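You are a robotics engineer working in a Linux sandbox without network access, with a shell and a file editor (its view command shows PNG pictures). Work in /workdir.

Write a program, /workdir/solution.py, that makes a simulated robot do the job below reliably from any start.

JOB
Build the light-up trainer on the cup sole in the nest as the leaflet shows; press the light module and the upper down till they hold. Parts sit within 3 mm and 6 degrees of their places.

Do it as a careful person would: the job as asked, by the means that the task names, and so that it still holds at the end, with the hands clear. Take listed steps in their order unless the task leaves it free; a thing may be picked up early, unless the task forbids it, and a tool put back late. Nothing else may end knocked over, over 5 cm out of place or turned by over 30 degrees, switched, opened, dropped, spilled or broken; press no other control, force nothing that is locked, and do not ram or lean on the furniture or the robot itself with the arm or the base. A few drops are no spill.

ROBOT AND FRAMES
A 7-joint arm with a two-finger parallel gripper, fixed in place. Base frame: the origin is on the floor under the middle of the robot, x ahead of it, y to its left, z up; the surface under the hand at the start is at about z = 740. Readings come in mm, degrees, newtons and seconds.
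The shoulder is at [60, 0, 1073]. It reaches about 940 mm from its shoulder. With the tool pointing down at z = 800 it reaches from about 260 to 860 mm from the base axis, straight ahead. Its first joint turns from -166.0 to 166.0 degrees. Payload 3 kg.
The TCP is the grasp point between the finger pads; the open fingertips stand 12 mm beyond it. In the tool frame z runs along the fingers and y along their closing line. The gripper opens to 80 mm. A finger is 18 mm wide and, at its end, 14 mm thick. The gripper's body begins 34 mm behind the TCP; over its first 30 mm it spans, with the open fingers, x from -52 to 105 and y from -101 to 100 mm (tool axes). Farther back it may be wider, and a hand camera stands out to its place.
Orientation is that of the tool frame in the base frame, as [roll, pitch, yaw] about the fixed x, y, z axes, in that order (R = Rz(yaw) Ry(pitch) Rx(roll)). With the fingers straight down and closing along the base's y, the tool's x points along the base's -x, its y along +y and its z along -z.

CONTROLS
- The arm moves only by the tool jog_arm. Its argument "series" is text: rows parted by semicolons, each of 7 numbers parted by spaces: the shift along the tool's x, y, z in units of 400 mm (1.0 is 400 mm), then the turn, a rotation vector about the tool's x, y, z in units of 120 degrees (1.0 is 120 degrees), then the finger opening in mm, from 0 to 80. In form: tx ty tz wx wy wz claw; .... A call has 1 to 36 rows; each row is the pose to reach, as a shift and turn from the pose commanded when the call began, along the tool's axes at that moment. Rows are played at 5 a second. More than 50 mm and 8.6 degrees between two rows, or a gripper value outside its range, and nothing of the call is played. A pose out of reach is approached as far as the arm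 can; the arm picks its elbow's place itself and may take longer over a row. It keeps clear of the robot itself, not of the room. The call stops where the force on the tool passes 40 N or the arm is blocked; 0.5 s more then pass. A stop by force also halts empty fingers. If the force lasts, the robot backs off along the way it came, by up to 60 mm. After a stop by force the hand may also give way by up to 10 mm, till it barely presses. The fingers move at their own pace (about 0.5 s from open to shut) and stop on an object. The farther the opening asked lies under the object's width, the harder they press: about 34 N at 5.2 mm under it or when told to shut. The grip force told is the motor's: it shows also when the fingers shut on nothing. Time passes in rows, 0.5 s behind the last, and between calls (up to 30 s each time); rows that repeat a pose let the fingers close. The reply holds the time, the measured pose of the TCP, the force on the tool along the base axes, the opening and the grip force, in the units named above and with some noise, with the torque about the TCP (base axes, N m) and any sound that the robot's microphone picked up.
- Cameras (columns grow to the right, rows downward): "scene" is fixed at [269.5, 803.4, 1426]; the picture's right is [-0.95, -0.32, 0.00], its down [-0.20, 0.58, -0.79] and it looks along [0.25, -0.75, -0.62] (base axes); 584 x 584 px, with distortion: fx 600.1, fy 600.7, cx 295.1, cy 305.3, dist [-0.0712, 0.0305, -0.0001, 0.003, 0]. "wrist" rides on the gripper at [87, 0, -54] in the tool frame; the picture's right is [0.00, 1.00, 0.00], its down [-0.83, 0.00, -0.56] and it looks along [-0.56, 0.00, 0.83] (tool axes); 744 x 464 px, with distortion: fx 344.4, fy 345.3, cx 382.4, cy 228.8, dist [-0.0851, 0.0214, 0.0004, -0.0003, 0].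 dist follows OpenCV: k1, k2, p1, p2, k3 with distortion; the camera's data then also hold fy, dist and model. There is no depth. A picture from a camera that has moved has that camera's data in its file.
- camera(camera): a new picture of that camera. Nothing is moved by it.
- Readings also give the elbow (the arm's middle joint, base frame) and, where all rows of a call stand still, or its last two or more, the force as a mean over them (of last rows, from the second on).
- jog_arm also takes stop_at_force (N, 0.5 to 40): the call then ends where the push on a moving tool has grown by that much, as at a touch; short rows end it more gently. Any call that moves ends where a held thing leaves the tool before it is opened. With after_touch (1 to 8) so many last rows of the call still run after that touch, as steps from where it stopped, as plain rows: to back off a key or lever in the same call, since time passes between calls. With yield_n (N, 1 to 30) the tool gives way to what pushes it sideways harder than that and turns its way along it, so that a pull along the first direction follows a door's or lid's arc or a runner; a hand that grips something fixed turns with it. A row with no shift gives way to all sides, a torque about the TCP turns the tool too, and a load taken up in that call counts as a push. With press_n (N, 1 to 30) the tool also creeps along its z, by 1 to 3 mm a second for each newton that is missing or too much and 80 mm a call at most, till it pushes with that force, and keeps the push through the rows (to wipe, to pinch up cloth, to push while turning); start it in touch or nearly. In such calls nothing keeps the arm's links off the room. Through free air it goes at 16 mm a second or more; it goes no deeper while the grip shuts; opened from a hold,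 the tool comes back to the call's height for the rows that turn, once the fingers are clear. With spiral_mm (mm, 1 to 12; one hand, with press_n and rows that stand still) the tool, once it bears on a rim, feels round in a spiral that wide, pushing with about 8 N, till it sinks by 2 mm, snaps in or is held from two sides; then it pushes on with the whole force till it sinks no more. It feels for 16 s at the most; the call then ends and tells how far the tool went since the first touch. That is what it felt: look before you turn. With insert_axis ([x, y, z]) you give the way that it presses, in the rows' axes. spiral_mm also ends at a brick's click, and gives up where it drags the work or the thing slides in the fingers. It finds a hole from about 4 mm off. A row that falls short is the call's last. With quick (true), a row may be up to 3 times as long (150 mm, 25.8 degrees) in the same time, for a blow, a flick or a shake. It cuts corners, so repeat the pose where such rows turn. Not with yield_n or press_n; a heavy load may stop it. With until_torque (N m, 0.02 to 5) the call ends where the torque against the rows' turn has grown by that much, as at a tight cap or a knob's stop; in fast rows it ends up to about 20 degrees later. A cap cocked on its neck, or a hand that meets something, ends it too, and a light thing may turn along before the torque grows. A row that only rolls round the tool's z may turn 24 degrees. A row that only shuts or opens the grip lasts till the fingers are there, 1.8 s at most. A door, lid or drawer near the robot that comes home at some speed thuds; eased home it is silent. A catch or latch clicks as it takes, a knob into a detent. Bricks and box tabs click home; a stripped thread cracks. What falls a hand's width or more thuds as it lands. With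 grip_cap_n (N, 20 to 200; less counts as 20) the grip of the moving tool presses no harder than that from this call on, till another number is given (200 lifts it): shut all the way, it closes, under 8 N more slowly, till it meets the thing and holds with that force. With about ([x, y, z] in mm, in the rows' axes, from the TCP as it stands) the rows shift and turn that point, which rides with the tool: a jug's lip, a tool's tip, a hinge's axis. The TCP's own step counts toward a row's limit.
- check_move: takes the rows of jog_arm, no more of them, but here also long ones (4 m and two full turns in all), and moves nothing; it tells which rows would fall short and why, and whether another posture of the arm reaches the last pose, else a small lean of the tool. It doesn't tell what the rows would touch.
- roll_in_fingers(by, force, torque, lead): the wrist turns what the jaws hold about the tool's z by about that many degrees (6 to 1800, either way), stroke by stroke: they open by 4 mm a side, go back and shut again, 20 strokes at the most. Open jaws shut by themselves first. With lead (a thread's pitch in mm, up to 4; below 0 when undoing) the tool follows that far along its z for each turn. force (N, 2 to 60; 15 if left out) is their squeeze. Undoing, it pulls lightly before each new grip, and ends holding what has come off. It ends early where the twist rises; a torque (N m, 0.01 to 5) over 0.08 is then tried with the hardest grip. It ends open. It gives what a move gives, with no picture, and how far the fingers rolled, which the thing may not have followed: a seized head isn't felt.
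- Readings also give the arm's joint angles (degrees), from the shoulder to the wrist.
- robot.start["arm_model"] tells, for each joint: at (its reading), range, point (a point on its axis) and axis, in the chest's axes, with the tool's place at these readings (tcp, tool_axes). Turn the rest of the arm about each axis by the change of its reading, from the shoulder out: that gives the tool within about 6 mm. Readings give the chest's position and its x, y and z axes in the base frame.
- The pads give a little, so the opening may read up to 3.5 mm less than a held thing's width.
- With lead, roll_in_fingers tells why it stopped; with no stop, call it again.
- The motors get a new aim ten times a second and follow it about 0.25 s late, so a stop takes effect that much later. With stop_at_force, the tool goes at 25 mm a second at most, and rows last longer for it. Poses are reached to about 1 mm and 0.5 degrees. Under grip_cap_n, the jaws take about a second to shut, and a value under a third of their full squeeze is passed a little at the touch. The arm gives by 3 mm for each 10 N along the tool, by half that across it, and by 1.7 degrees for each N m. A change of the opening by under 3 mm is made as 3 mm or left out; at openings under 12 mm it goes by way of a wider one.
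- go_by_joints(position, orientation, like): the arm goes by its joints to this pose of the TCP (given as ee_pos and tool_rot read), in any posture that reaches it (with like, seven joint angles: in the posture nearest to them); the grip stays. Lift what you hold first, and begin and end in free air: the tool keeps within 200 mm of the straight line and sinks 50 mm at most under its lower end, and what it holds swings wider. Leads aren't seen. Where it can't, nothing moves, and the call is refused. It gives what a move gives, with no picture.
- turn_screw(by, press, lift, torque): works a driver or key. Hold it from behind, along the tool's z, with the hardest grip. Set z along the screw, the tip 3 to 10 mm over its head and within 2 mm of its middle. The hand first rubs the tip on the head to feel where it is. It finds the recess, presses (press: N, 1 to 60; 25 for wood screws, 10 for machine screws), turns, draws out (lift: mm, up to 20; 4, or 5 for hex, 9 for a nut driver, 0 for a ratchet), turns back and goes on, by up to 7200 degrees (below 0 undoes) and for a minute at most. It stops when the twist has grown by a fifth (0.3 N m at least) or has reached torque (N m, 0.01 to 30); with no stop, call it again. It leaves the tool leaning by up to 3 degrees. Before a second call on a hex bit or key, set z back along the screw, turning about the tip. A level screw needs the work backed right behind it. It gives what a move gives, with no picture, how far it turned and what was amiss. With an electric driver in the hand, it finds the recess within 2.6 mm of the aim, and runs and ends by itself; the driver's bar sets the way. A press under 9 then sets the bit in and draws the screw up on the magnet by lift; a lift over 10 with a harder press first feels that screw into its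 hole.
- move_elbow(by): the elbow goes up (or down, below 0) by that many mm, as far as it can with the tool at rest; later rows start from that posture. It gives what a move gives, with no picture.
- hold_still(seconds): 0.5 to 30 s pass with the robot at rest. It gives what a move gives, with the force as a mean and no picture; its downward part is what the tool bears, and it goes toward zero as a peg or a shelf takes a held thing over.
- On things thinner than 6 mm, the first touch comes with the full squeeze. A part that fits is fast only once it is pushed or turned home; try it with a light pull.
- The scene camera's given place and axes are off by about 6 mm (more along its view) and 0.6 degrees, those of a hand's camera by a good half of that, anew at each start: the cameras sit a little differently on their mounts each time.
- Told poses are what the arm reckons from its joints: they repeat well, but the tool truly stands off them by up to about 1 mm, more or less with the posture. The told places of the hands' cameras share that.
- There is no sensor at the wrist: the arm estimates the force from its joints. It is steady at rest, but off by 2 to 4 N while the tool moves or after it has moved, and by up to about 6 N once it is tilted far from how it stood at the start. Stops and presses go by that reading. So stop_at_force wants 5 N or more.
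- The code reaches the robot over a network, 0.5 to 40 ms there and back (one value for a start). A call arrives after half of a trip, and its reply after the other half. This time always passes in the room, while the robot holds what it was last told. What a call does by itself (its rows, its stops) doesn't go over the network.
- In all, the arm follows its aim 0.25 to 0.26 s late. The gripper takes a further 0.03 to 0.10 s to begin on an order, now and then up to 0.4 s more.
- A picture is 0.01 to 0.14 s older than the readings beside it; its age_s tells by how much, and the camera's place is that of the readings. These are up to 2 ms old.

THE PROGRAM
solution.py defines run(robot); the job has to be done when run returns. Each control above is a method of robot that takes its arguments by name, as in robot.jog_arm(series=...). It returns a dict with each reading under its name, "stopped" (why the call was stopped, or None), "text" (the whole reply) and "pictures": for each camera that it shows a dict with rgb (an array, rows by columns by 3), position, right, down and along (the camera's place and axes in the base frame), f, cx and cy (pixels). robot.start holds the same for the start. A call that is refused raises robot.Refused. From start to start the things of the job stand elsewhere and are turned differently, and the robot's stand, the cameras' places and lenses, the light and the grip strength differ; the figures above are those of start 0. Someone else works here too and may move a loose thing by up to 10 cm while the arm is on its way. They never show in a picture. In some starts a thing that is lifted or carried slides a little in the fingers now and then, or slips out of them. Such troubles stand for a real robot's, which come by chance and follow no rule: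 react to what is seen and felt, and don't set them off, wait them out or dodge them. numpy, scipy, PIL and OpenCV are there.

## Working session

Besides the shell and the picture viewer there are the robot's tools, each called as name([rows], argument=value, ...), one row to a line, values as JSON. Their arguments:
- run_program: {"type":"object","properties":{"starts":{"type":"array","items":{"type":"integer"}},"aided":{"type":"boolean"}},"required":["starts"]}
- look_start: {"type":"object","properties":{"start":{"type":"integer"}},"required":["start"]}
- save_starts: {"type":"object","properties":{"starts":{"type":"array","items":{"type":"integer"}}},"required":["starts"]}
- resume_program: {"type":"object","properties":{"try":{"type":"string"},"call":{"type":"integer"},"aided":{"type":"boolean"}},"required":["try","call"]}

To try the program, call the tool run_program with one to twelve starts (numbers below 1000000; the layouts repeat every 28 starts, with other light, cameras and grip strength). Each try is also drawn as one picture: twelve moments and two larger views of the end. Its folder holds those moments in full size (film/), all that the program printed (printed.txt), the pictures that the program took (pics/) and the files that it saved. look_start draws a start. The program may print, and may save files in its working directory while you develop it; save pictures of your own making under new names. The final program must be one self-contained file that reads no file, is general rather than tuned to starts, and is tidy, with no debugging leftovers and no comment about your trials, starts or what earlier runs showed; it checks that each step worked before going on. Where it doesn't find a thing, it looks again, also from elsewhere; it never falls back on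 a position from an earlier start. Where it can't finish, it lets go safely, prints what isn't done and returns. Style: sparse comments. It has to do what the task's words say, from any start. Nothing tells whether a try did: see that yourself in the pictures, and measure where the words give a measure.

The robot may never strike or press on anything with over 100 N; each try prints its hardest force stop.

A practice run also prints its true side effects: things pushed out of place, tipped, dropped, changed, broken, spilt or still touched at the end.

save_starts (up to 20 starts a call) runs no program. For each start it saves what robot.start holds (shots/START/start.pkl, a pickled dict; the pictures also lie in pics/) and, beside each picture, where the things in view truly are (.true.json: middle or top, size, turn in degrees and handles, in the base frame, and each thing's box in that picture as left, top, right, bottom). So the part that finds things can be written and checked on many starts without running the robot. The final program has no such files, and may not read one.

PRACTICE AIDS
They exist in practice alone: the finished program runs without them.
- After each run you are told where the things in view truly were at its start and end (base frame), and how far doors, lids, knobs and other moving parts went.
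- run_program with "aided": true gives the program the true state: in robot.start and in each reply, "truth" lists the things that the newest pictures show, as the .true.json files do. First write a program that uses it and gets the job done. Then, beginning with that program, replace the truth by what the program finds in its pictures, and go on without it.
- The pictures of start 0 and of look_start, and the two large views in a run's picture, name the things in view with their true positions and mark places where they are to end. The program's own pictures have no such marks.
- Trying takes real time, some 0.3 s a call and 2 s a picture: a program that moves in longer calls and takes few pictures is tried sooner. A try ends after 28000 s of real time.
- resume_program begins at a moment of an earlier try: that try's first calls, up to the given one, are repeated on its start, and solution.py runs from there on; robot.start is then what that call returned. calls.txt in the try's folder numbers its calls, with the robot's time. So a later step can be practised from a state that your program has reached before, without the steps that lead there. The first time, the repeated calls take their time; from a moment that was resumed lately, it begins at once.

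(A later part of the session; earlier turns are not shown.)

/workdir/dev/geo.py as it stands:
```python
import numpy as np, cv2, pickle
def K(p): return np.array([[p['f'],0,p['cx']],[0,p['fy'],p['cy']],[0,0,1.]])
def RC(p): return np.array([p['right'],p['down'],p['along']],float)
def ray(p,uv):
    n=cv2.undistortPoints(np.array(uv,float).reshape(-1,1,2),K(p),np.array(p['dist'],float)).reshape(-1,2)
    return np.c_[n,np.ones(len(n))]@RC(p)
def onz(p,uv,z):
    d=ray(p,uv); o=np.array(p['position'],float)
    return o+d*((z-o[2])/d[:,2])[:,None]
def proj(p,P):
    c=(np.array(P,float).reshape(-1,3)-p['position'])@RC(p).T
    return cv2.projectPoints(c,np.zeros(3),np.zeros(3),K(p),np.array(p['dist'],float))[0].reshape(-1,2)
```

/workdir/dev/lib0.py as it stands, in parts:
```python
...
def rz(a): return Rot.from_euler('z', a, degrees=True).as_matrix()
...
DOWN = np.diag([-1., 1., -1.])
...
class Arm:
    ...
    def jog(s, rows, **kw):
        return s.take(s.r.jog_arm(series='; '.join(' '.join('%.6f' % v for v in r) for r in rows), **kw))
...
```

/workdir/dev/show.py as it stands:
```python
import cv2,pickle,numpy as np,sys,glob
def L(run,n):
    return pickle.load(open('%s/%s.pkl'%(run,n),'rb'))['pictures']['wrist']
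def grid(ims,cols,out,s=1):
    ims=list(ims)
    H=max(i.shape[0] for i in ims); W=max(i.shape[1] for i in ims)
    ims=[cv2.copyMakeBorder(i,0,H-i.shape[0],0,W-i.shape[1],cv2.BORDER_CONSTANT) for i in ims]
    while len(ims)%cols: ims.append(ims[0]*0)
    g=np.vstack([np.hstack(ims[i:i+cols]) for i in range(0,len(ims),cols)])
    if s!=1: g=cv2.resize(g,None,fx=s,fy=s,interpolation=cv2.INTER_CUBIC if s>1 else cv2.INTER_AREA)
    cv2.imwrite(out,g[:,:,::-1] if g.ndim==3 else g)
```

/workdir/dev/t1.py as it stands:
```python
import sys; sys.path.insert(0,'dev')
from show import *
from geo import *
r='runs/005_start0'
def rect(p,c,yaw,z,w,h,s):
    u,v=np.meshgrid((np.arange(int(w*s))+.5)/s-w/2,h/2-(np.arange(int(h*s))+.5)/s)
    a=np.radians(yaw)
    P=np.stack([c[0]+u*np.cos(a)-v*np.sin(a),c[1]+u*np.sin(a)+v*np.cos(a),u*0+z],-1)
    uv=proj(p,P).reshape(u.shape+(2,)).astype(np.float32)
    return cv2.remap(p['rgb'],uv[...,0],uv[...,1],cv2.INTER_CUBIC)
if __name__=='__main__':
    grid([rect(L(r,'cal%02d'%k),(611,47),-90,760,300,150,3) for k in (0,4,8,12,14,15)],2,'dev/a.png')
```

```bash
cd /workdir; python3 -c "
import sys; sys.path.insert(0,'dev')
from show import *
r='runs/006_start0'
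grid([L(r,'up%02d'%k)['rgb'][20:440,100:660] for k in (0,3,4,6,8,10,11,12,14)],3,'dev/a.png',1)
grid([L(r,'w%d'%k)['rgb'][300:464,230:530] for k in (40,30,20,0)],2,'dev/b.png',2.5)
"
cat dev/lib0.py > solution.py; cat >> solution.py <<'E'

class A2(Arm):
    def __init__(s, r):
        super().__init__(r); s.cp, s.cR = s.p.copy(), s.R.copy()
    def play(s, poses, **kw):
        rows = [np.r_[s.cR.T @ (p - s.cp) / 400, Rot.from_matrix(s.cR.T @ R).as_rotvec(degrees=True) / 120, s.claw] for p, R in poses]
        s.jog(rows, **kw); s.cp, s.cR = np.array(poses[-1][0], float), poses[-1][1]
    def line(s, p, R):
        w = Rot.from_matrix(s.cR.T @ R).as_rotvec(degrees=True); d = p - s.cp
        n = max(1, int(np.ceil(max(np.linalg.norm(d) / 40, np.linalg.norm(w) / 8))))
        return [(s.cp + d * k / n, s.cR @ Rot.from_rotvec(w * k / n, degrees=True).as_matrix()) for k in range(1, n + 1)]
    def err(s, t, p, R):
        print('%-10s' % t, (s.p - p).round(2), Rot.from_matrix(s.R @ R.T).as_rotvec(degrees=True).round(2), s.rep['ft_force'], s.rep['clock'])

def rv(w): return Rot.from_rotvec(w, degrees=True).as_matrix()
def run(robot):
    a = A2(robot)
    for T, yaw in (((521, -209, 820), 0), ((611, 47, 850), 90), ((800, -100, 850), 30), ((400, 100, 820), -60)):
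        T = np.array(T, float); R = rz(yaw) @ DOWN
        a.play(a.line(T, R)); a.err('arrive', T, R)
        a.play([(T, R)] * 3); a.err('wait', T, R)
        for n in (12, 24):
            for amp in (1, 2):
                a.play([(T + np.array([1.5, 1.5, 1.5]) * amp * (-1) ** k * (1 - k / n), rv(np.array([.5, -.5, .5]) * amp * (-1) ** k * (1 - k / n)) @ R) for k in range(n + 1)]); a.err('dither%d %d' % (n, amp), T, R)
        for k in range(1, 5):
            a.play([(T - [0, 0, 2 * k], R)]); a.err('down', T - [0, 0, 2 * k], R)
        b = np.zeros(3)
        for k in range(4):
            C = T + b
            a.play([(C + [0, 4, 7], rz(1) @ R), (C + [0, 4, 7], rz(1) @ R), (C + [0, 0, 7], R), (C + [0, 0, 4], R), (C + [0, 0, 2], R), (C, R)]); a.err('repeat', T, R)
            b -= a.p - T
        for k in range(1, 5):
            a.play([(C - [0, 0, 2 * k], R)]); a.err('down', T - [0, 0, 2 * k], R)
E
```

```text
(no output)
```

View /workdir/dev/a.png

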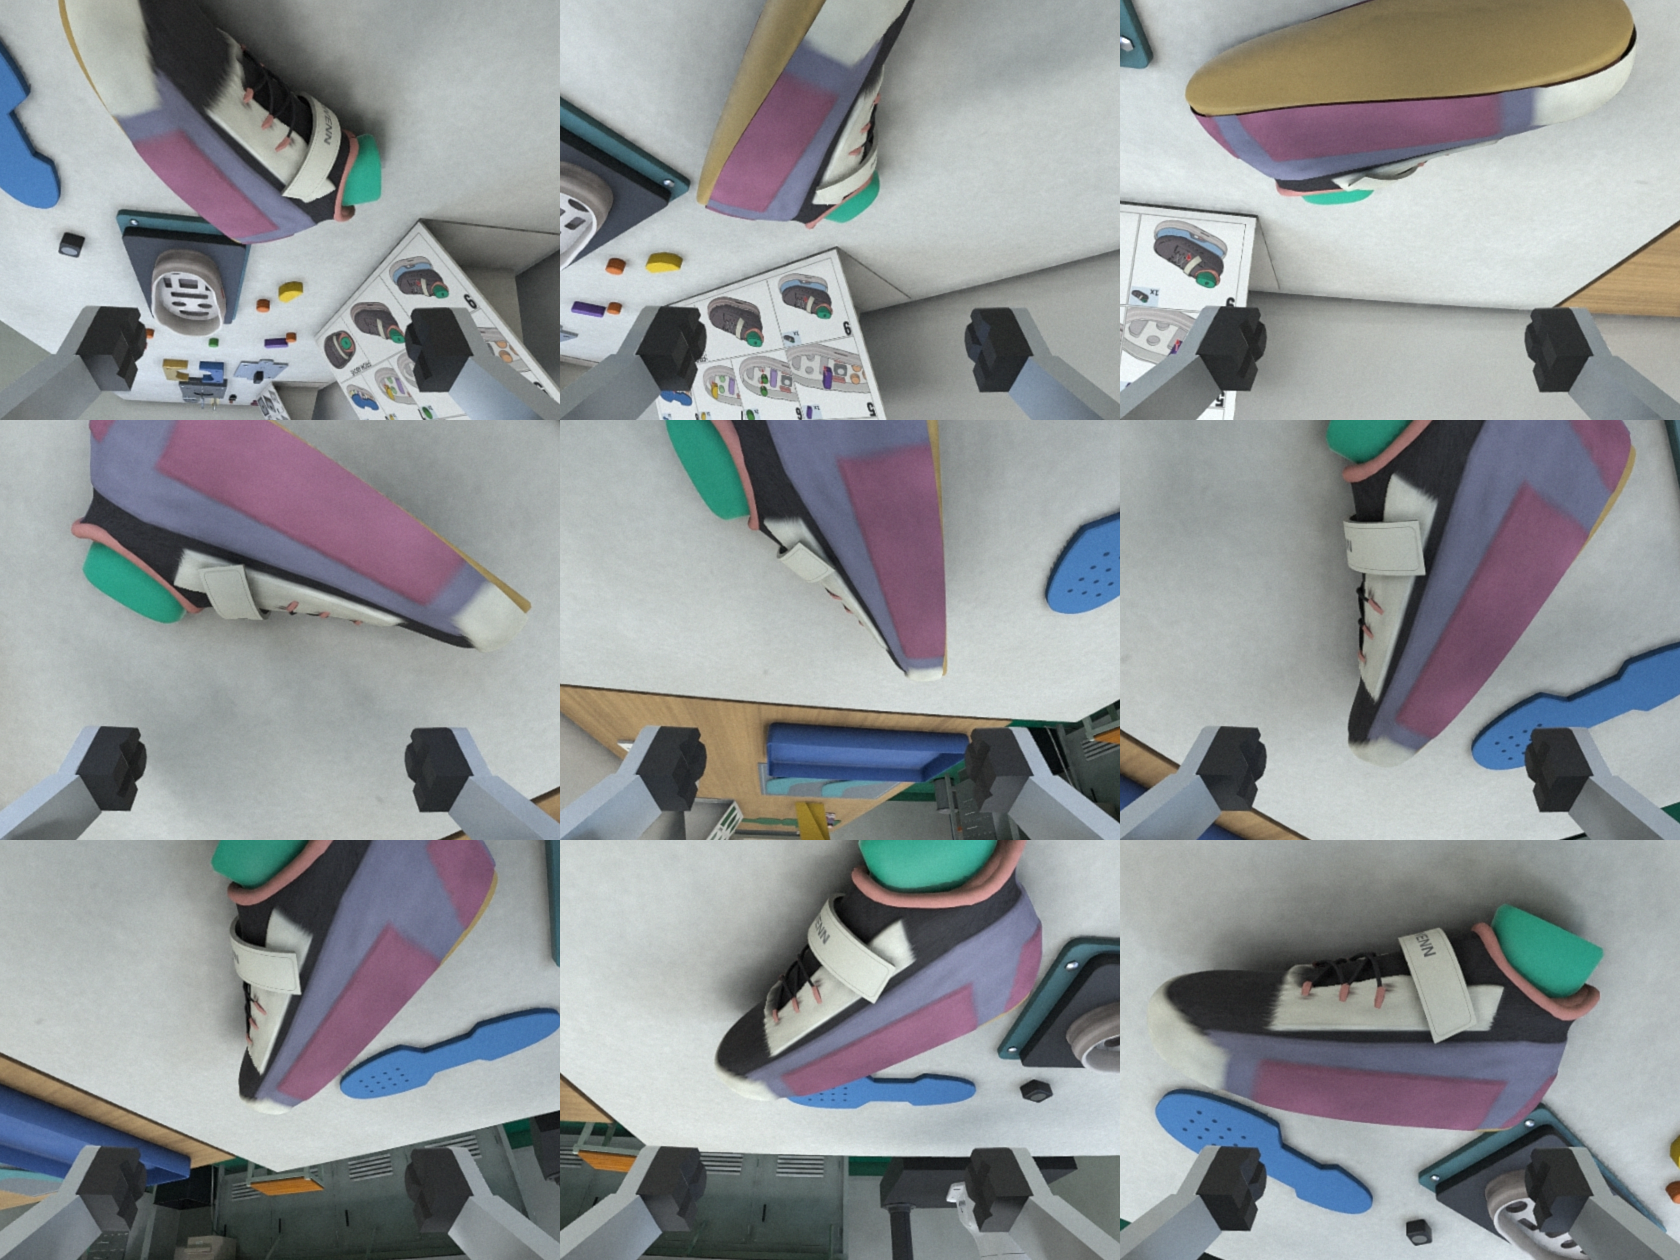

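View /workdir/dev/b.png

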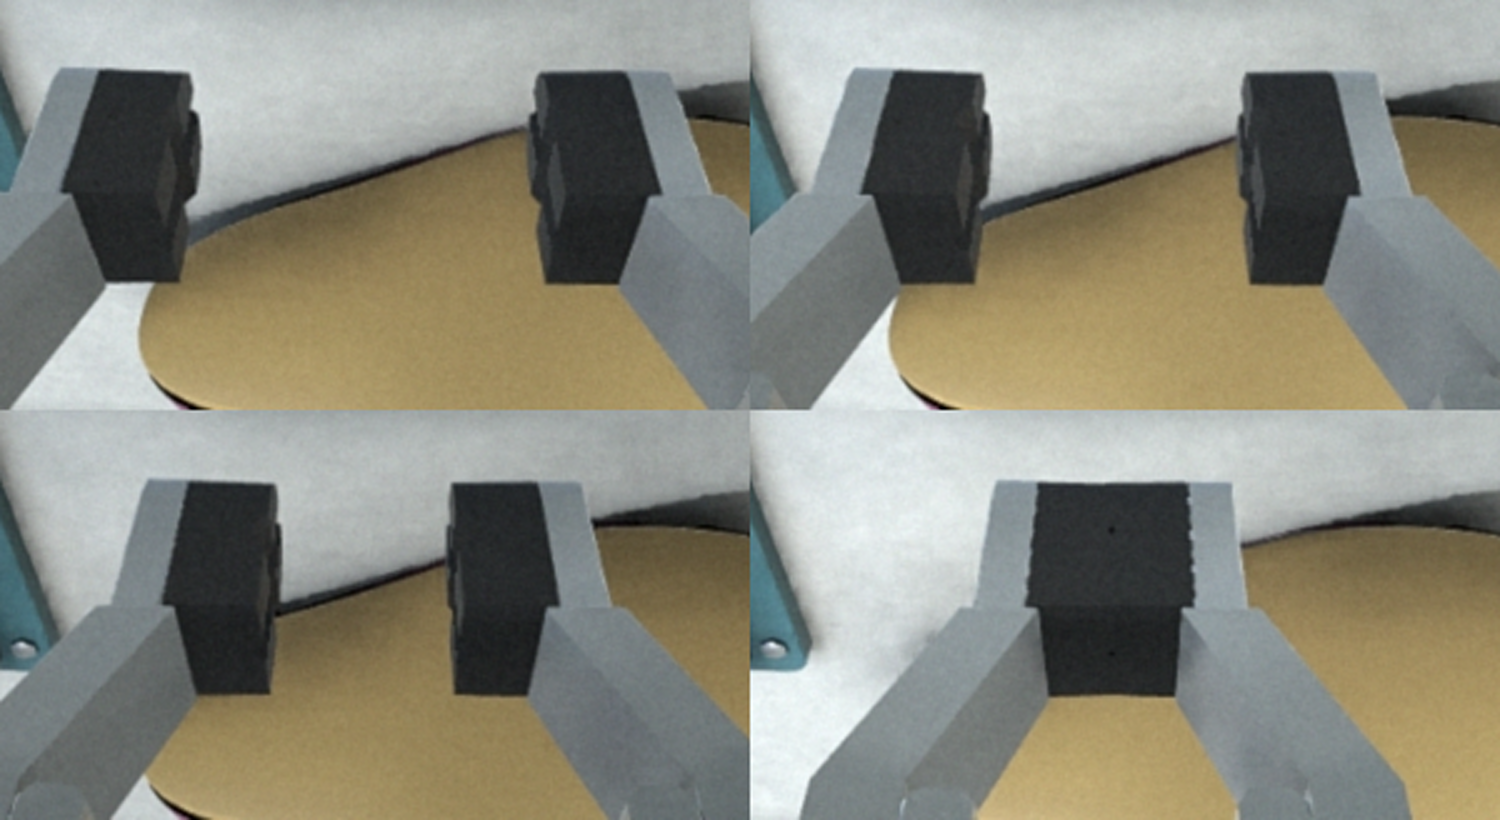

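run_program(starts=[0], aided=true)

```text
start 0: the program ran to its end; ended at 134 s after 72 calls; force stops 0; side effects: none; picture: runs/007_start0/film.png
truly, at the start (base frame, mm): heel pod middle [715.0, -16.0, 747.0], turned -103.0 degrees; heel pod middle [791.0, -176.0, 747.0], turned 96.0 degrees; heel pod middle [521.0, -209.0, 747.0], turned 138.0 degrees; forefoot pod middle [468.0, -222.0, 747.0], turned -56.0 degrees; forefoot pod middle [645.0, -246.0, 747.0], turned -31.0 degrees; light bar middle [589.0, -125.0, 747.0], turned 85.0 degrees; light bar middle [489.0, -314.0, 747.0], turned -155.0 degrees; arch support middle [769.0, -222.0, 747.0], turned -67.0 degrees; toe pad middle [741.0, 45.0, 748.0], turned 159.0 degrees; midsole middle [471.0, 299.0, 744.0], turned 91.0 degrees; light module middle [481.0, 123.0, 747.0], turned 67.0 degrees; lasted upper middle [675.0, 348.0, 774.0], turned 114.0 degrees; side ring middle [549.0, -560.0, 750.0], turned -92.0 degrees
truly, at the end (base frame, mm): heel pod middle [715.0, -16.0, 747.0], turned -103.0 degrees; heel pod middle [791.0, -176.0, 747.0], turned 96.0 degrees; heel pod middle [521.0, -209.0, 747.0], turned 138.0 degrees; forefoot pod middle [645.0, -246.0, 747.0], turned -31.0 degrees; light bar middle [589.0, -125.0, 747.0], turned 85.0 degrees; arch support middle [769.0, -222.0, 747.0], turned -67.0 degrees; toe pad middle [741.0, 45.0, 748.0], turned 159.0 degrees; midsole middle [471.0, 299.0, 744.0], turned 91.0 degrees; light module middle [481.0, 123.0, 747.0], turned 67.0 degrees; lasted upper middle [675.0, 348.0, 774.0], turned 114.0 degrees; cup sole middle [611.0, 47.0, 766.0], turned -90.0 degrees
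.7] [0.26 0.15 0.  ] [-1.3, 1.5, -0.4] 69.2
wait       [-0.5 -0.1 -0.1] [0.09 0.05 0.2 ] [-0.9, 0.3, 0.8] 70.3
dither12 1 [-0.5 -0.2  0.2] [0.09 0.05 0.  ] [0.3, -0.2, -0.3] 73.4
dither12 2 [-0.4 -0.5  0.1] [-0.  -0.  -0.1] [-1.3, 0.5, 1.1] 76.6
dither24 1 [-0.5  0.   0. ] [ 0.05 -0.09 -0.1 ] [-1.3, -0.3, 0.4] 82.1
dither24 2 [-0.3 -0.2 -0.1] [0.09 0.05 0.1 ] [-2.0, -0.7, -0.4] 87.6
down       [-0.2 -0.2 -0.3] [0.09 0.05 0.1 ] [-1.0, 0.6, -1.1] 88.3
down       [-0.1 -0.4 -0.4] [0.09 0.05 0.1 ] [-1.0, -0.3, -0.3] 89.0
down       [ 0.  -0.2 -0.3] [0.09 0.05 0.1 ] [0.2, -0.6, 0.6] 89.8
down       [-0.1 -0.3  0.2] [0.09 0.05 0.1 ] [-1.4, 0.5, 0.5] 90.5
repeat     [ 0.  -0.5 -0.4] [0.12 0.19 0.1 ] [-1.3, 0.5, 1.4] 92.2
repeat     [0.3 0.5 1. ] [ 0.09  0.05 -0.2 ] [-1.1, -0.5, 1.3] 93.9
repeat     [-0.3  0.  -0.3] [ 0.04  0.14 -0.1 ] [0.3, -0.3, 0.1] 95.6
repeat     [-0.1 -0.1 -0.6] [ 0.07  0.27 -0.1 ] [-1.4, 0.9, 0.8] 97.3
down       [ 0.1 -0.1 -0.8] [ 0.04  0.14 -0.1 ] [-1.5, -0.2, 0.6] 98.0
down       [ 0.2 -0.2 -0.7] [ 0.12  0.19 -0.1 ] [0.0, -0.2, 0.5] 98.8
down       [ 0.  -0.2  0. ] [ 0.04  0.14 -0.1 ] [-1.0, -0.2, 1.3] 99.5
down       [ 0.1 -0.1 -0.2] [ 0.04  0.14 -0.1 ] [-0.6, 0.6, -0.1] 100.2
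arrive     [-1.2 -0.3  0.5] [-0.14  0.04 -0.2 ] [-0.3, -0.9, 0.1] 103.1
wait       [-0.4 -0.5  0.4] [-0.01  0.22  0.1 ] [-1.2, 0.3, -0.4] 104.2
dither12 1 [0.1 0.1 0.1] [0.04 0.14 0.  ] [-1.5, 0.1, 0.3] 107.3
dither12 2 [-0.2  0.1 -0.1] [ 0.05 -0.09 -0.1 ] [-0.6, 0.1, -0.1] 110.5
dither24 1 [-0.2 -0.3  0.1] [ 0.05 -0.09  0.1 ] [-0.9, -0.1, 0.0] 116.0
dither24 2 [-0.3 -0.3 -0.1] [-0.1   0.17 -0.2 ] [-1.8, -0.2, -0.9] 121.5
down       [-0.2 -0.3 -0.3] [-0.1   0.17 -0.2 ] [-1.2, -0.6, 0.2] 122.2
down       [-0.2 -0.3  0. ] [-0.1   0.17 -0.2 ] [-1.0, -0.8, 0.4] 122.9
down       [-0.3 -0.4 -0.3] [-0.1   0.17 -0.2 ] [-0.2, 0.4, -0.4] 123.6
down       [-0.5 -0.1  0.2] [-0.1   0.17 -0.2 ] [-0.2, -0.3, 0.2] 124.4
repeat     [ 0.  -0.2 -0.2] [-0.09 -0.05  0.1 ] [0.5, -0.6, 0.1] 126.1
repeat     [0.  0.1 0.9] [-0.09 -0.05  0.2 ] [-1.5, 0.7, 0.9] 127.8
repeat     [ 0.2  0.1 -0.7] [-0.12 -0.19 -0.1 ] [-2.1, 0.6, -0.2] 129.5
repeat     [-0.3 -0.3  0.3] [-0.12 -0.19  0.  ] [-0.3, 0.4, -0.1] 131.2
down       [-0.3 -0.4  0.5] [-0.12 -0.19  0.  ] [0.4, 0.1, 0.6] 131.9
down       [-0.3 -0.2  0.3] [-0.12 -0.19  0.  ] [-1.4, 0.6, -0.7] 132.7
down       [-0.2 -0.4  0.3] [-0.12 -0.19  0.  ] [-0.9, 0.0, -0.2] 133.4
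down       [-0.2 -0.6  0.1] [-0.12 -0.19  0.  ] [-1.4, -0.3, -0.7] 134.1
```

```bash
cd /workdir; cut -c1-220 runs/007_start0/printed.txt
```

```text
arrive     [ 0.4 -0.1  0.3] [-0.1  0.1  0. ] [0.2, 0.4, 0.1] 2.2
wait       [ 0.  -0.1  0. ] [ 0. -0. -0.] [-0.4, 0.7, -0.2] 3.3
dither12 1 [-0.5 -0.1 -0.1] [ 0.  -0.1 -0. ] [-0.8, 0.7, 0.1] 6.4
dither12 2 [-0.1 -0.2  0. ] [-0.1 -0.1 -0.1] [-1.3, 0.5, 0.4] 9.5
dither24 1 [-0.1 -0.3  0. ] [-0.1  0.  -0.1] [-0.3, -0.6, -0.6] 15.0
dither24 2 [-0.1 -0.2  0.4] [-0.1 -0.1  0.1] [-0.3, 0.2, -0.2] 20.6
down       [-0.3  0.   0.2] [-0.1 -0.1  0.1] [-1.0, 0.5, 0.4] 21.3
down       [-0.1 -0.1  0.4] [-0.1 -0.1  0.1] [0.4, 1.3, 0.4] 22.0
down       [-0.1 -0.1  0.1] [-0.1 -0.1  0.1] [0.0, 0.1, 1.0] 22.7
down       [-0.1 -0.1 -0.3] [-0.1 -0.1  0.1] [-0.6, 0.9, 0.6] 23.4
repeat     [-0.5 -0.5  0.2] [-0.1  0.  -0. ] [-0.8, -0.3, 0.7] 25.1
repeat     [ 0.   0.  -0.1] [-0.1  0.  -0. ] [-0.4, -0.5, 1.2] 26.9
repeat     [0.  0.  0.2] [-0.1 -0.1 -0. ] [-0.8, -0.5, 0.1] 28.6
repeat     [ 0.3  0.1 -0.5] [-0.1  0.  -0.1] [-1.7, 0.0, 0.4] 30.3
down       [ 0.1  0.  -0.4] [-0.1 -0.1 -0.1] [-1.2, 0.7, 0.0] 31.0
down       [ 0.3  0.1 -0.4] [-0.1 -0.1 -0.1] [-1.3, -0.1, 0.2] 31.7
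down       [ 0.3  0.1 -0.3] [-0.1 -0.1 -0.1] [-0.6, 0.7, -1.3] 32.5
down       [ 0.4  0.1 -0.3] [-0.1 -0.1 -0.1] [-0.6, 0.4, -0.3] 33.2
arrive     [ 0.  -0.5  0.4] [-0.3  0.2 -0. ] [-0.8, 0.9, -0.3] 36.1
wait       [ 0.  -0.1  0.1] [-0.1  0.2 -0.2] [-0.6, 0.4, -0.3] 37.2
dither12 1 [-0.1 -0.5  0.2] [-0.1 -0.1  0. ] [-1.6, 0.6, 0.3] 40.3
dither12 2 [ 0.1 -0.3 -0.2] [-0.1  0.1  0.1] [-0.6, 0.6, 0.2] 43.4
dither24 1 [-0.2 -0.2  0.1] [-0.  -0.1 -0.1] [0.1, -0.2, 0.8] 49.0
dither24 2 [-0.3 -0.3  0.1] [0.1 0.2 0. ] [-1.0, -0.5, 0.2] 54.5
down       [-0.3 -0.2 -0.2] [0.2 0.2 0. ] [-1.0, 1.0, 0.4] 55.2
down       [-0.4  0.  -0.3] [0.2 0.2 0. ] [-0.2, 0.2, -0.1] 55.9
down       [-0.3 -0.1 -0.4] [0.2 0.2 0. ] [0.1, 0.8, 0.8] 56.6
down       [-0.1 -0.1  0.3] [0.1 0.2 0. ] [-0.5, 0.3, 0.4] 57.4
repeat     [-0.2 -0.3  0.9] [0.1 0.2 0.1] [-1.3, -0.3, -1.1] 59.1
repeat     [ 0.2 -0.2 -0.3] [ 0.1  0.3 -0.1] [-1.1, 0.5, -0.1] 60.8
repeat     [ 0.1  0.  -0.4] [ 0.1  0.3 -0.1] [0.0, 1.0, 0.6] 62.5
repeat     [ 0.1  0.2 -0.3] [0.1 0.3 0. ] [-0.4, 0.2, -0.1] 64.2
down       [ 0.1  0.2 -0.5] [0.1 0.3 0. ] [-1.1, 1.0, 0.2] 64.9
down       [ 0.2  0.3 -0.4] [0.1 0.3 0. ] [-1.2, 0.1, 1.0] 65.7
down       [0.2 0.4 0.1] [0.1 0.3 0. ] [-0.1, 0.6, 0.4] 66.4
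down       [0.2 0.1 0.1] [0.1 0.3 0. ] [-0.8, -0.3, 0.1] 67.1
arrive     [-0.3  0.5  0.7] [0.26 0.15 0.  ] [-1.3, 1.5, -0.4] 69.2
wait       [-0.5 -0.1 -0.1] [0.09 0.05 0.2 ] [-0.9, 0.3, 0.8] 70.3
dither12 1 [-0.5 -0.2  0.2] [0.09 0.05 0.  ] [0.3, -0.2, -0.3] 73.4
dither12 2 [-0.4 -0.5  0.1] [-0.  -0.  -0.1] [-1.3, 0.5, 1.1] 76.6
dither24 1 [-0.5  0.   0. ] [ 0.05 -0.09 -0.1 ] [-1.3, -0.3, 0.4] 82.1
dither24 2 [-0.3 -0.2 -0.1] [0.09 0.05 0.1 ] [-2.0, -0.7, -0.4] 87.6
down       [-0.2 -0.2 -0.3] [0.09 0.05 0.1 ] [-1.0, 0.6, -1.1] 88.3
down       [-0.1 -0.4 -0.4] [0.09 0.05 0.1 ] [-1.0, -0.3, -0.3] 89.0
down       [ 0.  -0.2 -0.3] [0.09 0.05 0.1 ] [0.2, -0.6, 0.6] 89.8
down       [-0.1 -0.3  0.2] [0.09 0.05 0.1 ] [-1.4, 0.5, 0.5] 90.5
repeat     [ 0.  -0.5 -0.4] [0.12 0.19 0.1 ] [-1.3, 0.5, 1.4] 92.2
repeat     [0.3 0.5 1. ] [ 0.09  0.05 -0.2 ] [-1.1, -0.5, 1.3] 93.9
repeat     [-0.3  0.  -0.3] [ 0.04  0.14 -0.1 ] [0.3, -0.3, 0.1] 95.6
repeat     [-0.1 -0.1 -0.6] [ 0.07  0.27 -0.1 ] [-1.4, 0.9, 0.8] 97.3
down       [ 0.1 -0.1 -0.8] [ 0.04  0.14 -0.1 ] [-1.5, -0.2, 0.6] 98.0
down       [ 0.2 -0.2 -0.7] [ 0.12  0.19 -0.1 ] [0.0, -0.2, 0.5] 98.8
down       [ 0.  -0.2  0. ] [ 0.04  0.14 -0.1 ] [-1.0, -0.2, 1.3] 99.5
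down       [ 0.1 -0.1 -0.2] [ 0.04  0.14 -0.1 ] [-0.6, 0.6, -0.1] 100.2
arrive     [-1.2 -0.3  0.5] [-0.14  0.04 -0.2 ] [-0.3, -0.9, 0.1] 103.1
wait       [-0.4 -0.5  0.4] [-0.01  0.22  0.1 ] [-1.2, 0.3, -0.4] 104.2
dither12 1 [0.1 0.1 0.1] [0.04 0.14 0.  ] [-1.5, 0.1, 0.3] 107.3
dither12 2 [-0.2  0.1 -0.1] [ 0.05 -0.09 -0.1 ] [-0.6, 0.1, -0.1] 110.5
dither24 1 [-0.2 -0.3  0.1] [ 0.05 -0.09  0.1 ] [-0.9, -0.1, 0.0] 116.0
dither24 2 [-0.3 -0.3 -0.1] [-0.1   0.17 -0.2 ] [-1.8, -0.2, -0.9] 121.5
down       [-0.2 -0.3 -0.3] [-0.1   0.17 -0.2 ] [-1.2, -0.6, 0.2] 122.2
down       [-0.2 -0.3  0. ] [-0.1   0.17 -0.2 ] [-1.0, -0.8, 0.4] 122.9
down       [-0.3 -0.4 -0.3] [-0.1   0.17 -0.2 ] [-0.2, 0.4, -0.4] 123.6
down       [-0.5 -0.1  0.2] [-0.1   0.17 -0.2 ] [-0.2, -0.3, 0.2] 124.4
repeat     [ 0.  -0.2 -0.2] [-0.09 -0.05  0.1 ] [0.5, -0.6, 0.1] 126.1
repeat     [0.  0.1 0.9] [-0.09 -0.05  0.2 ] [-1.5, 0.7, 0.9] 127.8
repeat     [ 0.2  0.1 -0.7] [-0.12 -0.19 -0.1 ] [-2.1, 0.6, -0.2] 129.5
repeat     [-0.3 -0.3  0.3] [-0.12 -0.19  0.  ] [-0.3, 0.4, -0.1] 131.2
down       [-0.3 -0.4  0.5] [-0.12 -0.19  0.  ] [0.4, 0.1, 0.6] 131.9
down       [-0.3 -0.2  0.3] [-0.12 -0.19  0.  ] [-1.4, 0.6, -0.7] 132.7
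down       [-0.2 -0.4  0.3] [-0.12 -0.19  0.  ] [-0.9, 0.0, -0.2] 133.4
down       [-0.2 -0.6  0.1] [-0.12 -0.19  0.  ] [-1.4, -0.3, -0.7] 134.1
```

```bash
cd /workdir; cat > dev/t3.py <<'E'
import sys,json; sys.path.insert(0,'dev')
from show import *
from t1 import rect
from geo import *
import matplotlib
E
python3 -c "import matplotlib" ; cat > dev/t3.py <<'E'
import sys,json; sys.path.insert(0,'dev')
from show import *
from t1 import rect
from geo import *
ims=[];out={}
for s in range(28):
    d=pickle.load(open(f'shots/{s}/start.pkl','rb')); p=d['pictures']['scene']
    T={}
    for c in('scene','wrist'):
        for t in json.load(open(f'shots/{s}/pics/000_{c}.true.json'))['things']: T[(t['name'],tuple(t['centre']))]=t
    so=[t for t in T.values() if t['name']=='cup sole']; lf=[t for t in T.values() if t['name']=='leaflet']
    print(s,[(t['centre'],t['yaw']) for t in so],[(t['centre'],t['yaw'],t['size'],t['tilt']) for t in lf],[(t['name'],t['centre'][:2]) for t in T.values() if t['name'] in('side ring','mould lid')],len(T))
E
python3 dev/t3.py; python3 -c "
import pickle
d=pickle.load(open('runs/005_start0/cal05.pkl','rb'))
for t in d['truth']: print(t)
" | grep -E 'leaflet|cup|nest'
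```

```text
0 [] [] [('side ring', [549.0, -560.0])] 13
1 [([470.0, 465.0, 766.0], -45.0)] [] [] 13
2 [([540.0, 394.0, 766.0], -45.0)] [] [] 13
3 [([611.0, 47.0, 766.0], -90.0)] [] [] 13
4 [([54.0, 611.0, 766.0], 0.0)] [] [] 13
5 [([465.0, -399.0, 766.0], -135.0)] [] [] 13
6 [([364.0, 571.0, 766.0], -45.0)] [] [] 13
7 [([540.0, 394.0, 766.0], -45.0)] [] [] 13
8 [([711.0, 97.0, 766.0], -90.0)] [] [] 13
9 [([711.0, -3.0, 766.0], -90.0)] [] [] 13
10 [([611.0, 97.0, 766.0], -90.0)] [] [] 13
11 [([505.0, 429.0, 766.0], -45.0)] [] [] 13
12 [] [] [] 12
13 [([399.0, 535.0, 766.0], -45.0)] [] [] 13
14 [([328.0, 606.0, 766.0], -45.0)] [] [] 13
15 [] [] [] 12
16 [([470.0, 465.0, 766.0], -45.0)] [] [] 13
17 [([399.0, 606.0, 766.0], -45.0)] [] [] 13
18 [([611.0, -3.0, 766.0], -90.0)] [] [] 13
19 [([611.0, 97.0, 766.0], -90.0)] [] [] 13
20 [] [] [] 12
21 [([399.0, 535.0, 766.0], -45.0)] [] [] 13
22 [([611.0, 47.0, 766.0], -90.0)] [] [] 13
23 [] [] [] 12
24 [([505.0, 500.0, 766.0], -45.0)] [] [] 13
25 [] [] [] 12
26 [] [] [] 12
27 [] [] [] 12
{'name': 'cup sole', 'centre': [611.0, 47.0, 766.0], 'size': [230.0, 96.0, 36.0], 'yaw': -90.0, 'tilt': 0, 'foot_top_z': [748.0, 784.0]}
{'name': 'leaflet', 'centre': [932.0, 23.0, 873.0], 'size': [420.0, 193.0, 265.0], 'yaw': -90.0, 'tilt': 0, 'foot_top_z': [740.0, 1005.0]}Traceback (most recent call last):
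  File "<string>", line 1, in <module>
    import matplotlib
ModuleNotFoundError: No module named 'matplotlib'
```

```bash
cd /workdir; mkdir -p dev/src; cat > dev/src/00_base.py <<'E'
"""Builds the light-up trainer on the cup sole in the nest. Units: mm, degrees, newtons."""
import cv2
import numpy as np
from scipy.ndimage import map_coordinates
from scipy.optimize import least_squares
from scipy.spatial.transform import Rotation

# ---------------------------------------------------------------- geometry

TABLE = 740.0
DOWN = np.diag([-1.0, 1.0, -1.0])
UP = np.array([0.0, 0.0, 1.0])


def vec(*a):
    return np.array(a, float)


def unit(a):
    return a / np.linalg.norm(a, axis=-1, keepdims=True)


def turn(w):
    return Rotation.from_rotvec(w, degrees=True).as_matrix()


def rotvec(R):
    return Rotation.from_matrix(R).as_rotvec(degrees=True)


def rx(a):
    return turn([a, 0, 0])


def ry(a):
    return turn([0, a, 0])


def rz(a):
    return turn([0, 0, a])


def wrap(a, period=360.0):
    return (a + period / 2) % period - period / 2


def heading(v):
    return np.degrees(np.arctan2(v[1], v[0]))


class Pose:
    def __init__(self, p=(0, 0, 0), R=np.eye(3)):
        self.p, self.R = np.array(p, float), np.array(R, float)

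    def __call__(self, points):
        return np.asarray(points, float) @ self.R.T + self.p

    def __matmul__(self, other):
        return Pose(self(other.p), self.R @ other.R)

    def __add__(self, shift):
        return Pose(self.p + shift, self.R)

    def __repr__(self):
        return '(%.1f %.1f %.1f | %.1f %.1f %.1f)' % (*self.p, *Rotation.from_matrix(self.R).as_euler('xyz', True))

    @property
    def inv(self):
        return Pose(-self.p @ self.R, self.R.T)

    @property
    def yaw(self):
        return heading(self.R[:, 0])

    @property
    def tilt(self):
        return np.degrees(np.arccos(np.clip(self.R[2, 2], -1, 1)))

    def moved(self, d):
        """Shifted by d[:3] and turned about its own origin by d[3:], both in the outer frame."""
        return Pose(self.p + d[:3], turn(d[3:]) @ self.R)

    def gap(self, other):
        return np.linalg.norm(self.p - other.p), np.linalg.norm(rotvec(self.R.T @ other.R))


def flat(x, y, z, yaw):
    return Pose((x, y, z), rz(yaw))


def lift(xy, z):
    return np.c_[xy, np.broadcast_to(z, len(xy))]


def disc(r, n=32):
    a = np.arange(n) * 2 * np.pi / n
    return r * np.c_[np.cos(a), np.sin(a)]


def rounded(length, width, r, n=4):
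    a = np.linspace(0, np.pi / 2, n)
    corners = [(1, 1), (-1, 1), (-1, -1), (1, -1)]
    return np.vstack([vec(*c) * vec(length / 2 - r, width / 2 - r)
                      + r * np.c_[np.cos(a + k * np.pi / 2), np.sin(a + k * np.pi / 2)]
                      for k, c in enumerate(corners)])


def grown(outline, by):
    """A counter-clockwise outline with each side moved outward."""
    side = unit(np.roll(outline, -1, 0) - outline)
    n = np.c_[side[:, 1], -side[:, 0]]
    m = n + np.roll(n, 1, 0)
    return outline + by * m / np.sum(m * n, 1, keepdims=True)


def along(outline, spacing):
    """Evenly spaced points of a closed outline, and its direction at each."""
    ring = np.vstack([outline, outline[:1]])
    s = np.r_[0, np.cumsum(np.linalg.norm(np.diff(ring, axis=0), axis=1))]
    n = int(s[-1] / spacing)
    at = (np.arange(n) + 0.5) * s[-1] / n
    k = np.searchsorted(s, at) - 1
    side = unit(ring[k + 1] - ring[k])
    return ring[k] + side * (at - s[k])[:, None], side


E
cat > dev/t4.py <<'E'
exec(open('dev/src/00_base.py').read())
import sys,json,pickle; sys.path.insert(0,'dev')
from show import *
import geo
RIM=np.array([(-114,0),(-111,-12),(-102,-23),(-90,-30),(-75,-33.5),(-50,-38),(-20,-41),(0,-45),(25,-46.5),(50,-45),(70,-40),(90,-30),(107,-19),(115,-6),(117,5),(114,20),(104,32),(88,41),(70,46),(50,47.5),(20,46.5),(0,44),(-20,41),(-50,37.5),(-75,33),(-90,29),(-102,23),(-111,12)],float)
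def top(p,frame,x0,x1,y0,y1,mm):
    u,v=np.meshgrid(np.arange(x0,x1,mm),np.arange(y0,y1,mm))
    P=frame(np.c_[u.ravel(),v.ravel(),0*u.ravel()])
    c=(P-p['position'])@geo.RC(p).T
    uv=geo.proj(p,P); bad=(c[:,2]<1)|(np.hypot(c[:,0],c[:,1])>1.6*c[:,2]); uv[bad]=-9
    uv=uv.reshape(u.shape+(2,)).astype(np.float32)
    return cv2.remap(p['rgb'],uv[...,0],uv[...,1],cv2.INTER_LINEAR)
def find(p):
    mm=4.
    im=top(p,flat(0,0,762,0),-1000,1150,-1100,1100,mm).astype(np.float32).mean(2)
    seen=im>0
    ref=np.percentile(im[seen],75)
    g=np.clip(im/ref,0.3,0.75); g[~seen]=.6
    best=[]
    for yaw in range(0,360,6):
        T=np.zeros((91,91),np.float32)
        def fill(o,v): cv2.fillPoly(T,[np.int32((o@rz(yaw)[:2,:2].T/mm+45)*16)],v,shift=4)
        fill(rounded(320,180,20),1); fill(rounded(290,145,10),0); fill(rounded(262,126,6),-1); fill(RIM+[0,0],0);fill(grown(RIM,-2),2)
        for v,w in ((1,.45),(2,.55),(-1,-1)): 
            m=T==v; T[m]=w/m.sum()
        r=cv2.filter2D(g,-1,T)
        k=np.unravel_index(r.argmax(),r.shape); best.append((r.max(),k[1]*mm-1000,k[0]*mm-1100,yaw,r))
    b=max(best,key=lambda a:a[0]); M=np.max([a[4] for a in best],0)
    cv2.circle(M,(int((b[1]+1000)/mm),int((b[2]+1100)/mm)),25,0,-1)
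    return b[:4],M.max()
if __name__=='__main__':
  ims=[];S={}
  for s in range(28):
    d=pickle.load(open(f'shots/{s}/start.pkl','rb')); p=d['pictures']['scene']
    b,sec=find(p); print(s,np.round(b,2),round(sec,2),np.round(find(d['pictures']['wrist'])[0],2)); S[s]=b
  pickle.dump(S,open('dev/nests.pkl','wb'))
E
time python3 dev/t4.py
```

```text
0 [2.30e-01 6.16e+02 4.80e+01 2.70e+02] 0.17 [1.5e-01 6.0e+02 3.6e+01 2.7e+02]
1 [2.20e-01 4.64e+02 4.68e+02 3.12e+02] 0.17 [2.00e-01 4.60e+02 4.64e+02 3.18e+02]
2 [2.50e-01 5.44e+02 3.96e+02 3.18e+02] 0.17 [1.80e-01 5.36e+02 3.96e+02 3.18e+02]
3 [2.6e-01 6.0e+02 5.2e+01 2.7e+02] 0.14 [2.20e-01 6.08e+02 5.60e+01 2.70e+02]
4 [2.00e-01 4.80e+01 6.16e+02 0.00e+00] 0.14 [1.300e-01 1.148e+03 6.160e+02 1.800e+02]
5 [ 2.30e-01  4.76e+02 -3.92e+02  2.22e+02] 0.16 [ 2.10e-01  4.60e+02 -3.92e+02  2.28e+02]
6 [1.90e-01 3.80e+02 5.64e+02 1.26e+02] 0.14 [1.80e-01 3.56e+02 5.92e+02 1.20e+02]
7 [2.40e-01 5.64e+02 3.96e+02 3.18e+02] 0.17 [2.30e-01 5.36e+02 3.92e+02 3.12e+02]
8 [2.30e-01 7.12e+02 8.40e+01 2.70e+02] 0.17 [1.90e-01 7.04e+02 1.04e+02 2.70e+02]
9 [ 2.40e-01  7.04e+02 -4.00e+00  2.70e+02] 0.19 [2.0e-01 7.0e+02 0.0e+00 2.7e+02]
10 [2.70e-01 6.08e+02 9.60e+01 2.70e+02] 0.13 [2.40e-01 6.08e+02 9.20e+01 2.70e+02]
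11 [2.00e-01 4.88e+02 4.16e+02 3.18e+02] 0.13 [2.10e-01 4.84e+02 4.28e+02 3.12e+02]
12 [2.60e-01 5.32e+02 4.80e+02 3.18e+02] 0.14 [ 1.70e-01  9.64e+02 -4.00e+00  1.38e+02]
13 [1.90e-01 3.96e+02 5.52e+02 3.12e+02] 0.14 [1.70e-01 8.20e+02 9.20e+01 1.44e+02]
14 [2.50e-01 3.12e+02 6.20e+02 3.12e+02] 0.21 [1.30e-01 8.76e+02 2.28e+02 3.30e+02]
15 [2.60e-01 5.00e+02 4.32e+02 3.12e+02] 0.16 [ 1.60e-01  9.40e+02 -3.20e+01  1.44e+02]
16 [2.40e-01 4.48e+02 4.68e+02 3.18e+02] 0.19 [1.60e-01 4.68e+02 4.64e+02 3.12e+02]
17 [2.20e-01 3.76e+02 6.16e+02 3.12e+02] 0.17 [2.20e-01 3.92e+02 6.12e+02 3.12e+02]
18 [2.10e-01 5.96e+02 4.00e+00 2.70e+02] 0.2 [2.20e-01 6.04e+02 4.00e+00 2.70e+02]
19 [2.60e-01 6.08e+02 1.04e+02 2.70e+02] 0.16 [2.10e-01 6.04e+02 1.08e+02 2.70e+02]
20 [2.60e-01 4.00e+02 5.04e+02 3.12e+02] 0.19 [1.70e-01 8.60e+02 3.60e+01 1.44e+02]
21 [2.20e-01 3.96e+02 5.44e+02 3.18e+02] 0.16 [1.60e-01 3.92e+02 5.36e+02 3.12e+02]
22 [1.600e-01 1.052e+03 3.000e+02 4.800e+01] 0.15 [2.00e-01 5.96e+02 5.60e+01 2.70e+02]
23 [2.40e-01 4.24e+02 5.08e+02 3.12e+02] 0.15 [2.00e-01 4.08e+02 5.00e+02 3.12e+02]
24 [2.00e-01 5.04e+02 5.04e+02 3.18e+02] 0.15 [2.20e-01 4.92e+02 5.04e+02 3.12e+02]
25 [2.80e-01 6.64e+02 8.80e+01 2.70e+02] 0.13 [2.00e-01 6.52e+02 1.08e+02 2.70e+02]
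26 [2.00e-01 5.16e+02 4.12e+02 1.32e+02] 0.13 [ 1.60e-01  9.20e+02 -2.80e+01  1.44e+02]
27 [2.00e-01 4.72e+02 5.32e+02 3.18e+02] 0.13 [2.00e-01 4.56e+02 5.44e+02 3.18e+02]
real	1m23.618s
user	1m10.555s
sys	0m5.505s
```

```bash
cd /workdir; cat > dev/t5.py <<'E'
exec(open('dev/t4.py').read().split("if __name__")[0])
def white(rgb):
    a=rgb[::4,::4].reshape(-1,3).astype(np.float32)
    m=a.mean(1); sat=np.ptp(a,axis=1)/(m+1)
    k=(sat<.22)&(m>np.percentile(m,40))
    return np.median(a[k],0)
C={}
for s in range(28):
    d=pickle.load(open(f'shots/{s}/start.pkl','rb')); p=d['pictures']['wrist']; w=white(p['rgb'])
    im=p['rgb']/w*.7
    hsv=cv2.cvtColor(im.astype(np.float32),cv2.COLOR_RGB2HSV)
    for t in json.load(open(f'shots/{s}/pics/000_wrist.true.json'))['things']:
        u,v=geo.proj(p,[t['centre']])[0]
        if 5<u<738 and 5<v<320: C.setdefault(t['name'],[]).append(np.median(hsv[int(v)-1:int(v)+3,int(u)-1:int(u)+3].reshape(-1,3),0))
    print(s,w,end='; ')
np.set_printoptions(suppress=True,precision=2,linewidth=200)
for k,v in C.items():
    v=np.array(v); 
    if k=='light bar': v[:,0]=wrap(v[:,0])
    print(k,len(v)); print(np.percentile(v,[0,10,50,90,100],axis=0).T)
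E
python3 dev/t5.py; python3 -c "
import sys; sys.path.insert(0,'dev')
from show import *
p=L('runs/006_start0','up14')['rgb']; h=cv2.cvtColor((p/np.float32(255)),cv2.COLOR_RGB2HSV)
for n,(x,y) in dict(cone=(1550-1120+100,950-840+20),pink=(1380-1120+100,1090-840+20),lav=(1400-1120+100,1050-840+20),collar=(1520-1120+100,990-840+20),teal=(1445-1120+100,1165-840+20),table=(300,60),nest=(1520-1120+100,1160-840+20)).items(): print(n,h[y,x],p[y,x])
p=L('runs/006_start0','up04')['rgb']; h=cv2.cvtColor((p/np.float32(255)),cv2.COLOR_RGB2HSV); print(h[70,400],h[270,640])
"
```

```text
0 [201. 211. 217.]; 1 [170. 183. 192.]; 2 [196. 191. 191.]; 3 [208. 201. 198.]; 4 [184. 186. 184.]; 5 [188. 194. 199.]; 6 [214. 214. 213.]; 7 [193. 193. 189.]; 8 [188. 185. 182.]; 9 [197. 198. 197.]; 10 [177. 181. 180.]; 11 [180. 182. 180.]; 12 [207. 208. 214.]; 13 [194. 199. 200.]; 14 [205. 213. 223.]; 15 [181. 178. 170.]; 16 [189. 189. 186.]; 17 [205. 202. 196.]; 18 [184. 190. 193.]; 19 [189. 184. 175.]; 20 [187. 188. 191.]; 21 [187. 202. 209.]; 22 [202. 199. 195.]; 23 [188. 186. 181.]; 24 [178. 178. 178.]; 25 [190. 181. 174.]; 26 [198. 196. 189.]; 27 [239. 245. 243.]; heel pod 51
[[21.57 21.96 22.59 23.96 24.36]
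 [ 0.64  0.66  0.69  0.72  0.75]
 [ 0.38  0.44  0.69  0.74  0.77]]
forefoot pod 43
[[110.77 113.05 115.12 117.94 122.02]
 [  0.34   0.44   0.47   0.49   0.51]
 [  0.24   0.3    0.52   0.58   0.6 ]]
light bar 37
[[-28.73 -10.57   1.86   4.61   8.41]
 [  0.08   0.4    0.56   0.68   0.7 ]
 [  0.32   0.38   0.54   0.67   0.73]]
side ring 1
[[42.35 42.35 42.35 42.35 42.35]
 [ 0.49  0.49  0.49  0.49  0.49]
 [ 0.55  0.55  0.55  0.55  0.55]]
midsole 12
[[212.12 212.31 212.55 212.97 213.19]
 [  0.55   0.56   0.57   0.58   0.58]
 [  0.6    0.61   0.65   0.67   0.67]]
light module 18
[[209.04 212.75 221.46 228.75 251.13]
 [  0.01   0.05   0.11   0.16   0.19]
 [  0.19   0.2    0.3    0.88   0.92]]
cup sole 19
[[269.2  273.76 287.91 303.59 358.35]
 [  0.02   0.03   0.07   0.08   0.09]
 [  0.35   0.38   0.42   0.62   0.75]]
lasted upper 9
[[ 38.57  39.51 248.28 332.07 340.33]
 [  0.02   0.02   0.11   0.46   0.49]
 [  0.11   0.14   0.57   0.81   0.82]]
arch support 15
[[254.96 255.96 259.12 260.94 261.83]
 [  0.45   0.47   0.5    0.52   0.52]
 [  0.48   0.53   0.59   0.61   0.67]]
toe pad 15
[[26.65 46.78 47.73 48.08 48.14]
 [ 0.07  0.72  0.74  0.77  0.81]
 [ 0.48  0.53  0.78  0.8   0.81]]
cone [167.18445      0.66451603   0.60784316] [ 52 155 133]
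pink [3.1354843e+02 2.7192974e-01 4.4705883e-01] [114  83 107]
lav [2.3500000e+02 2.1238931e-01 4.4313726e-01] [ 89  91 113]
collar [0.         0.23214272 0.21960784] [56 43 43]
teal [190.2128       0.38842964   0.4745098 ] [ 74 113 121]
table [1.00000206e+02 2.11267546e-02 5.56862772e-01] [140 142 139]
nest [2.1428577e+02 1.7499992e-01 3.1372550e-01] [66 72 80]
[43.749966    0.36363629  0.5176471 ] [34.838696    0.37804872  0.6431373 ]
```

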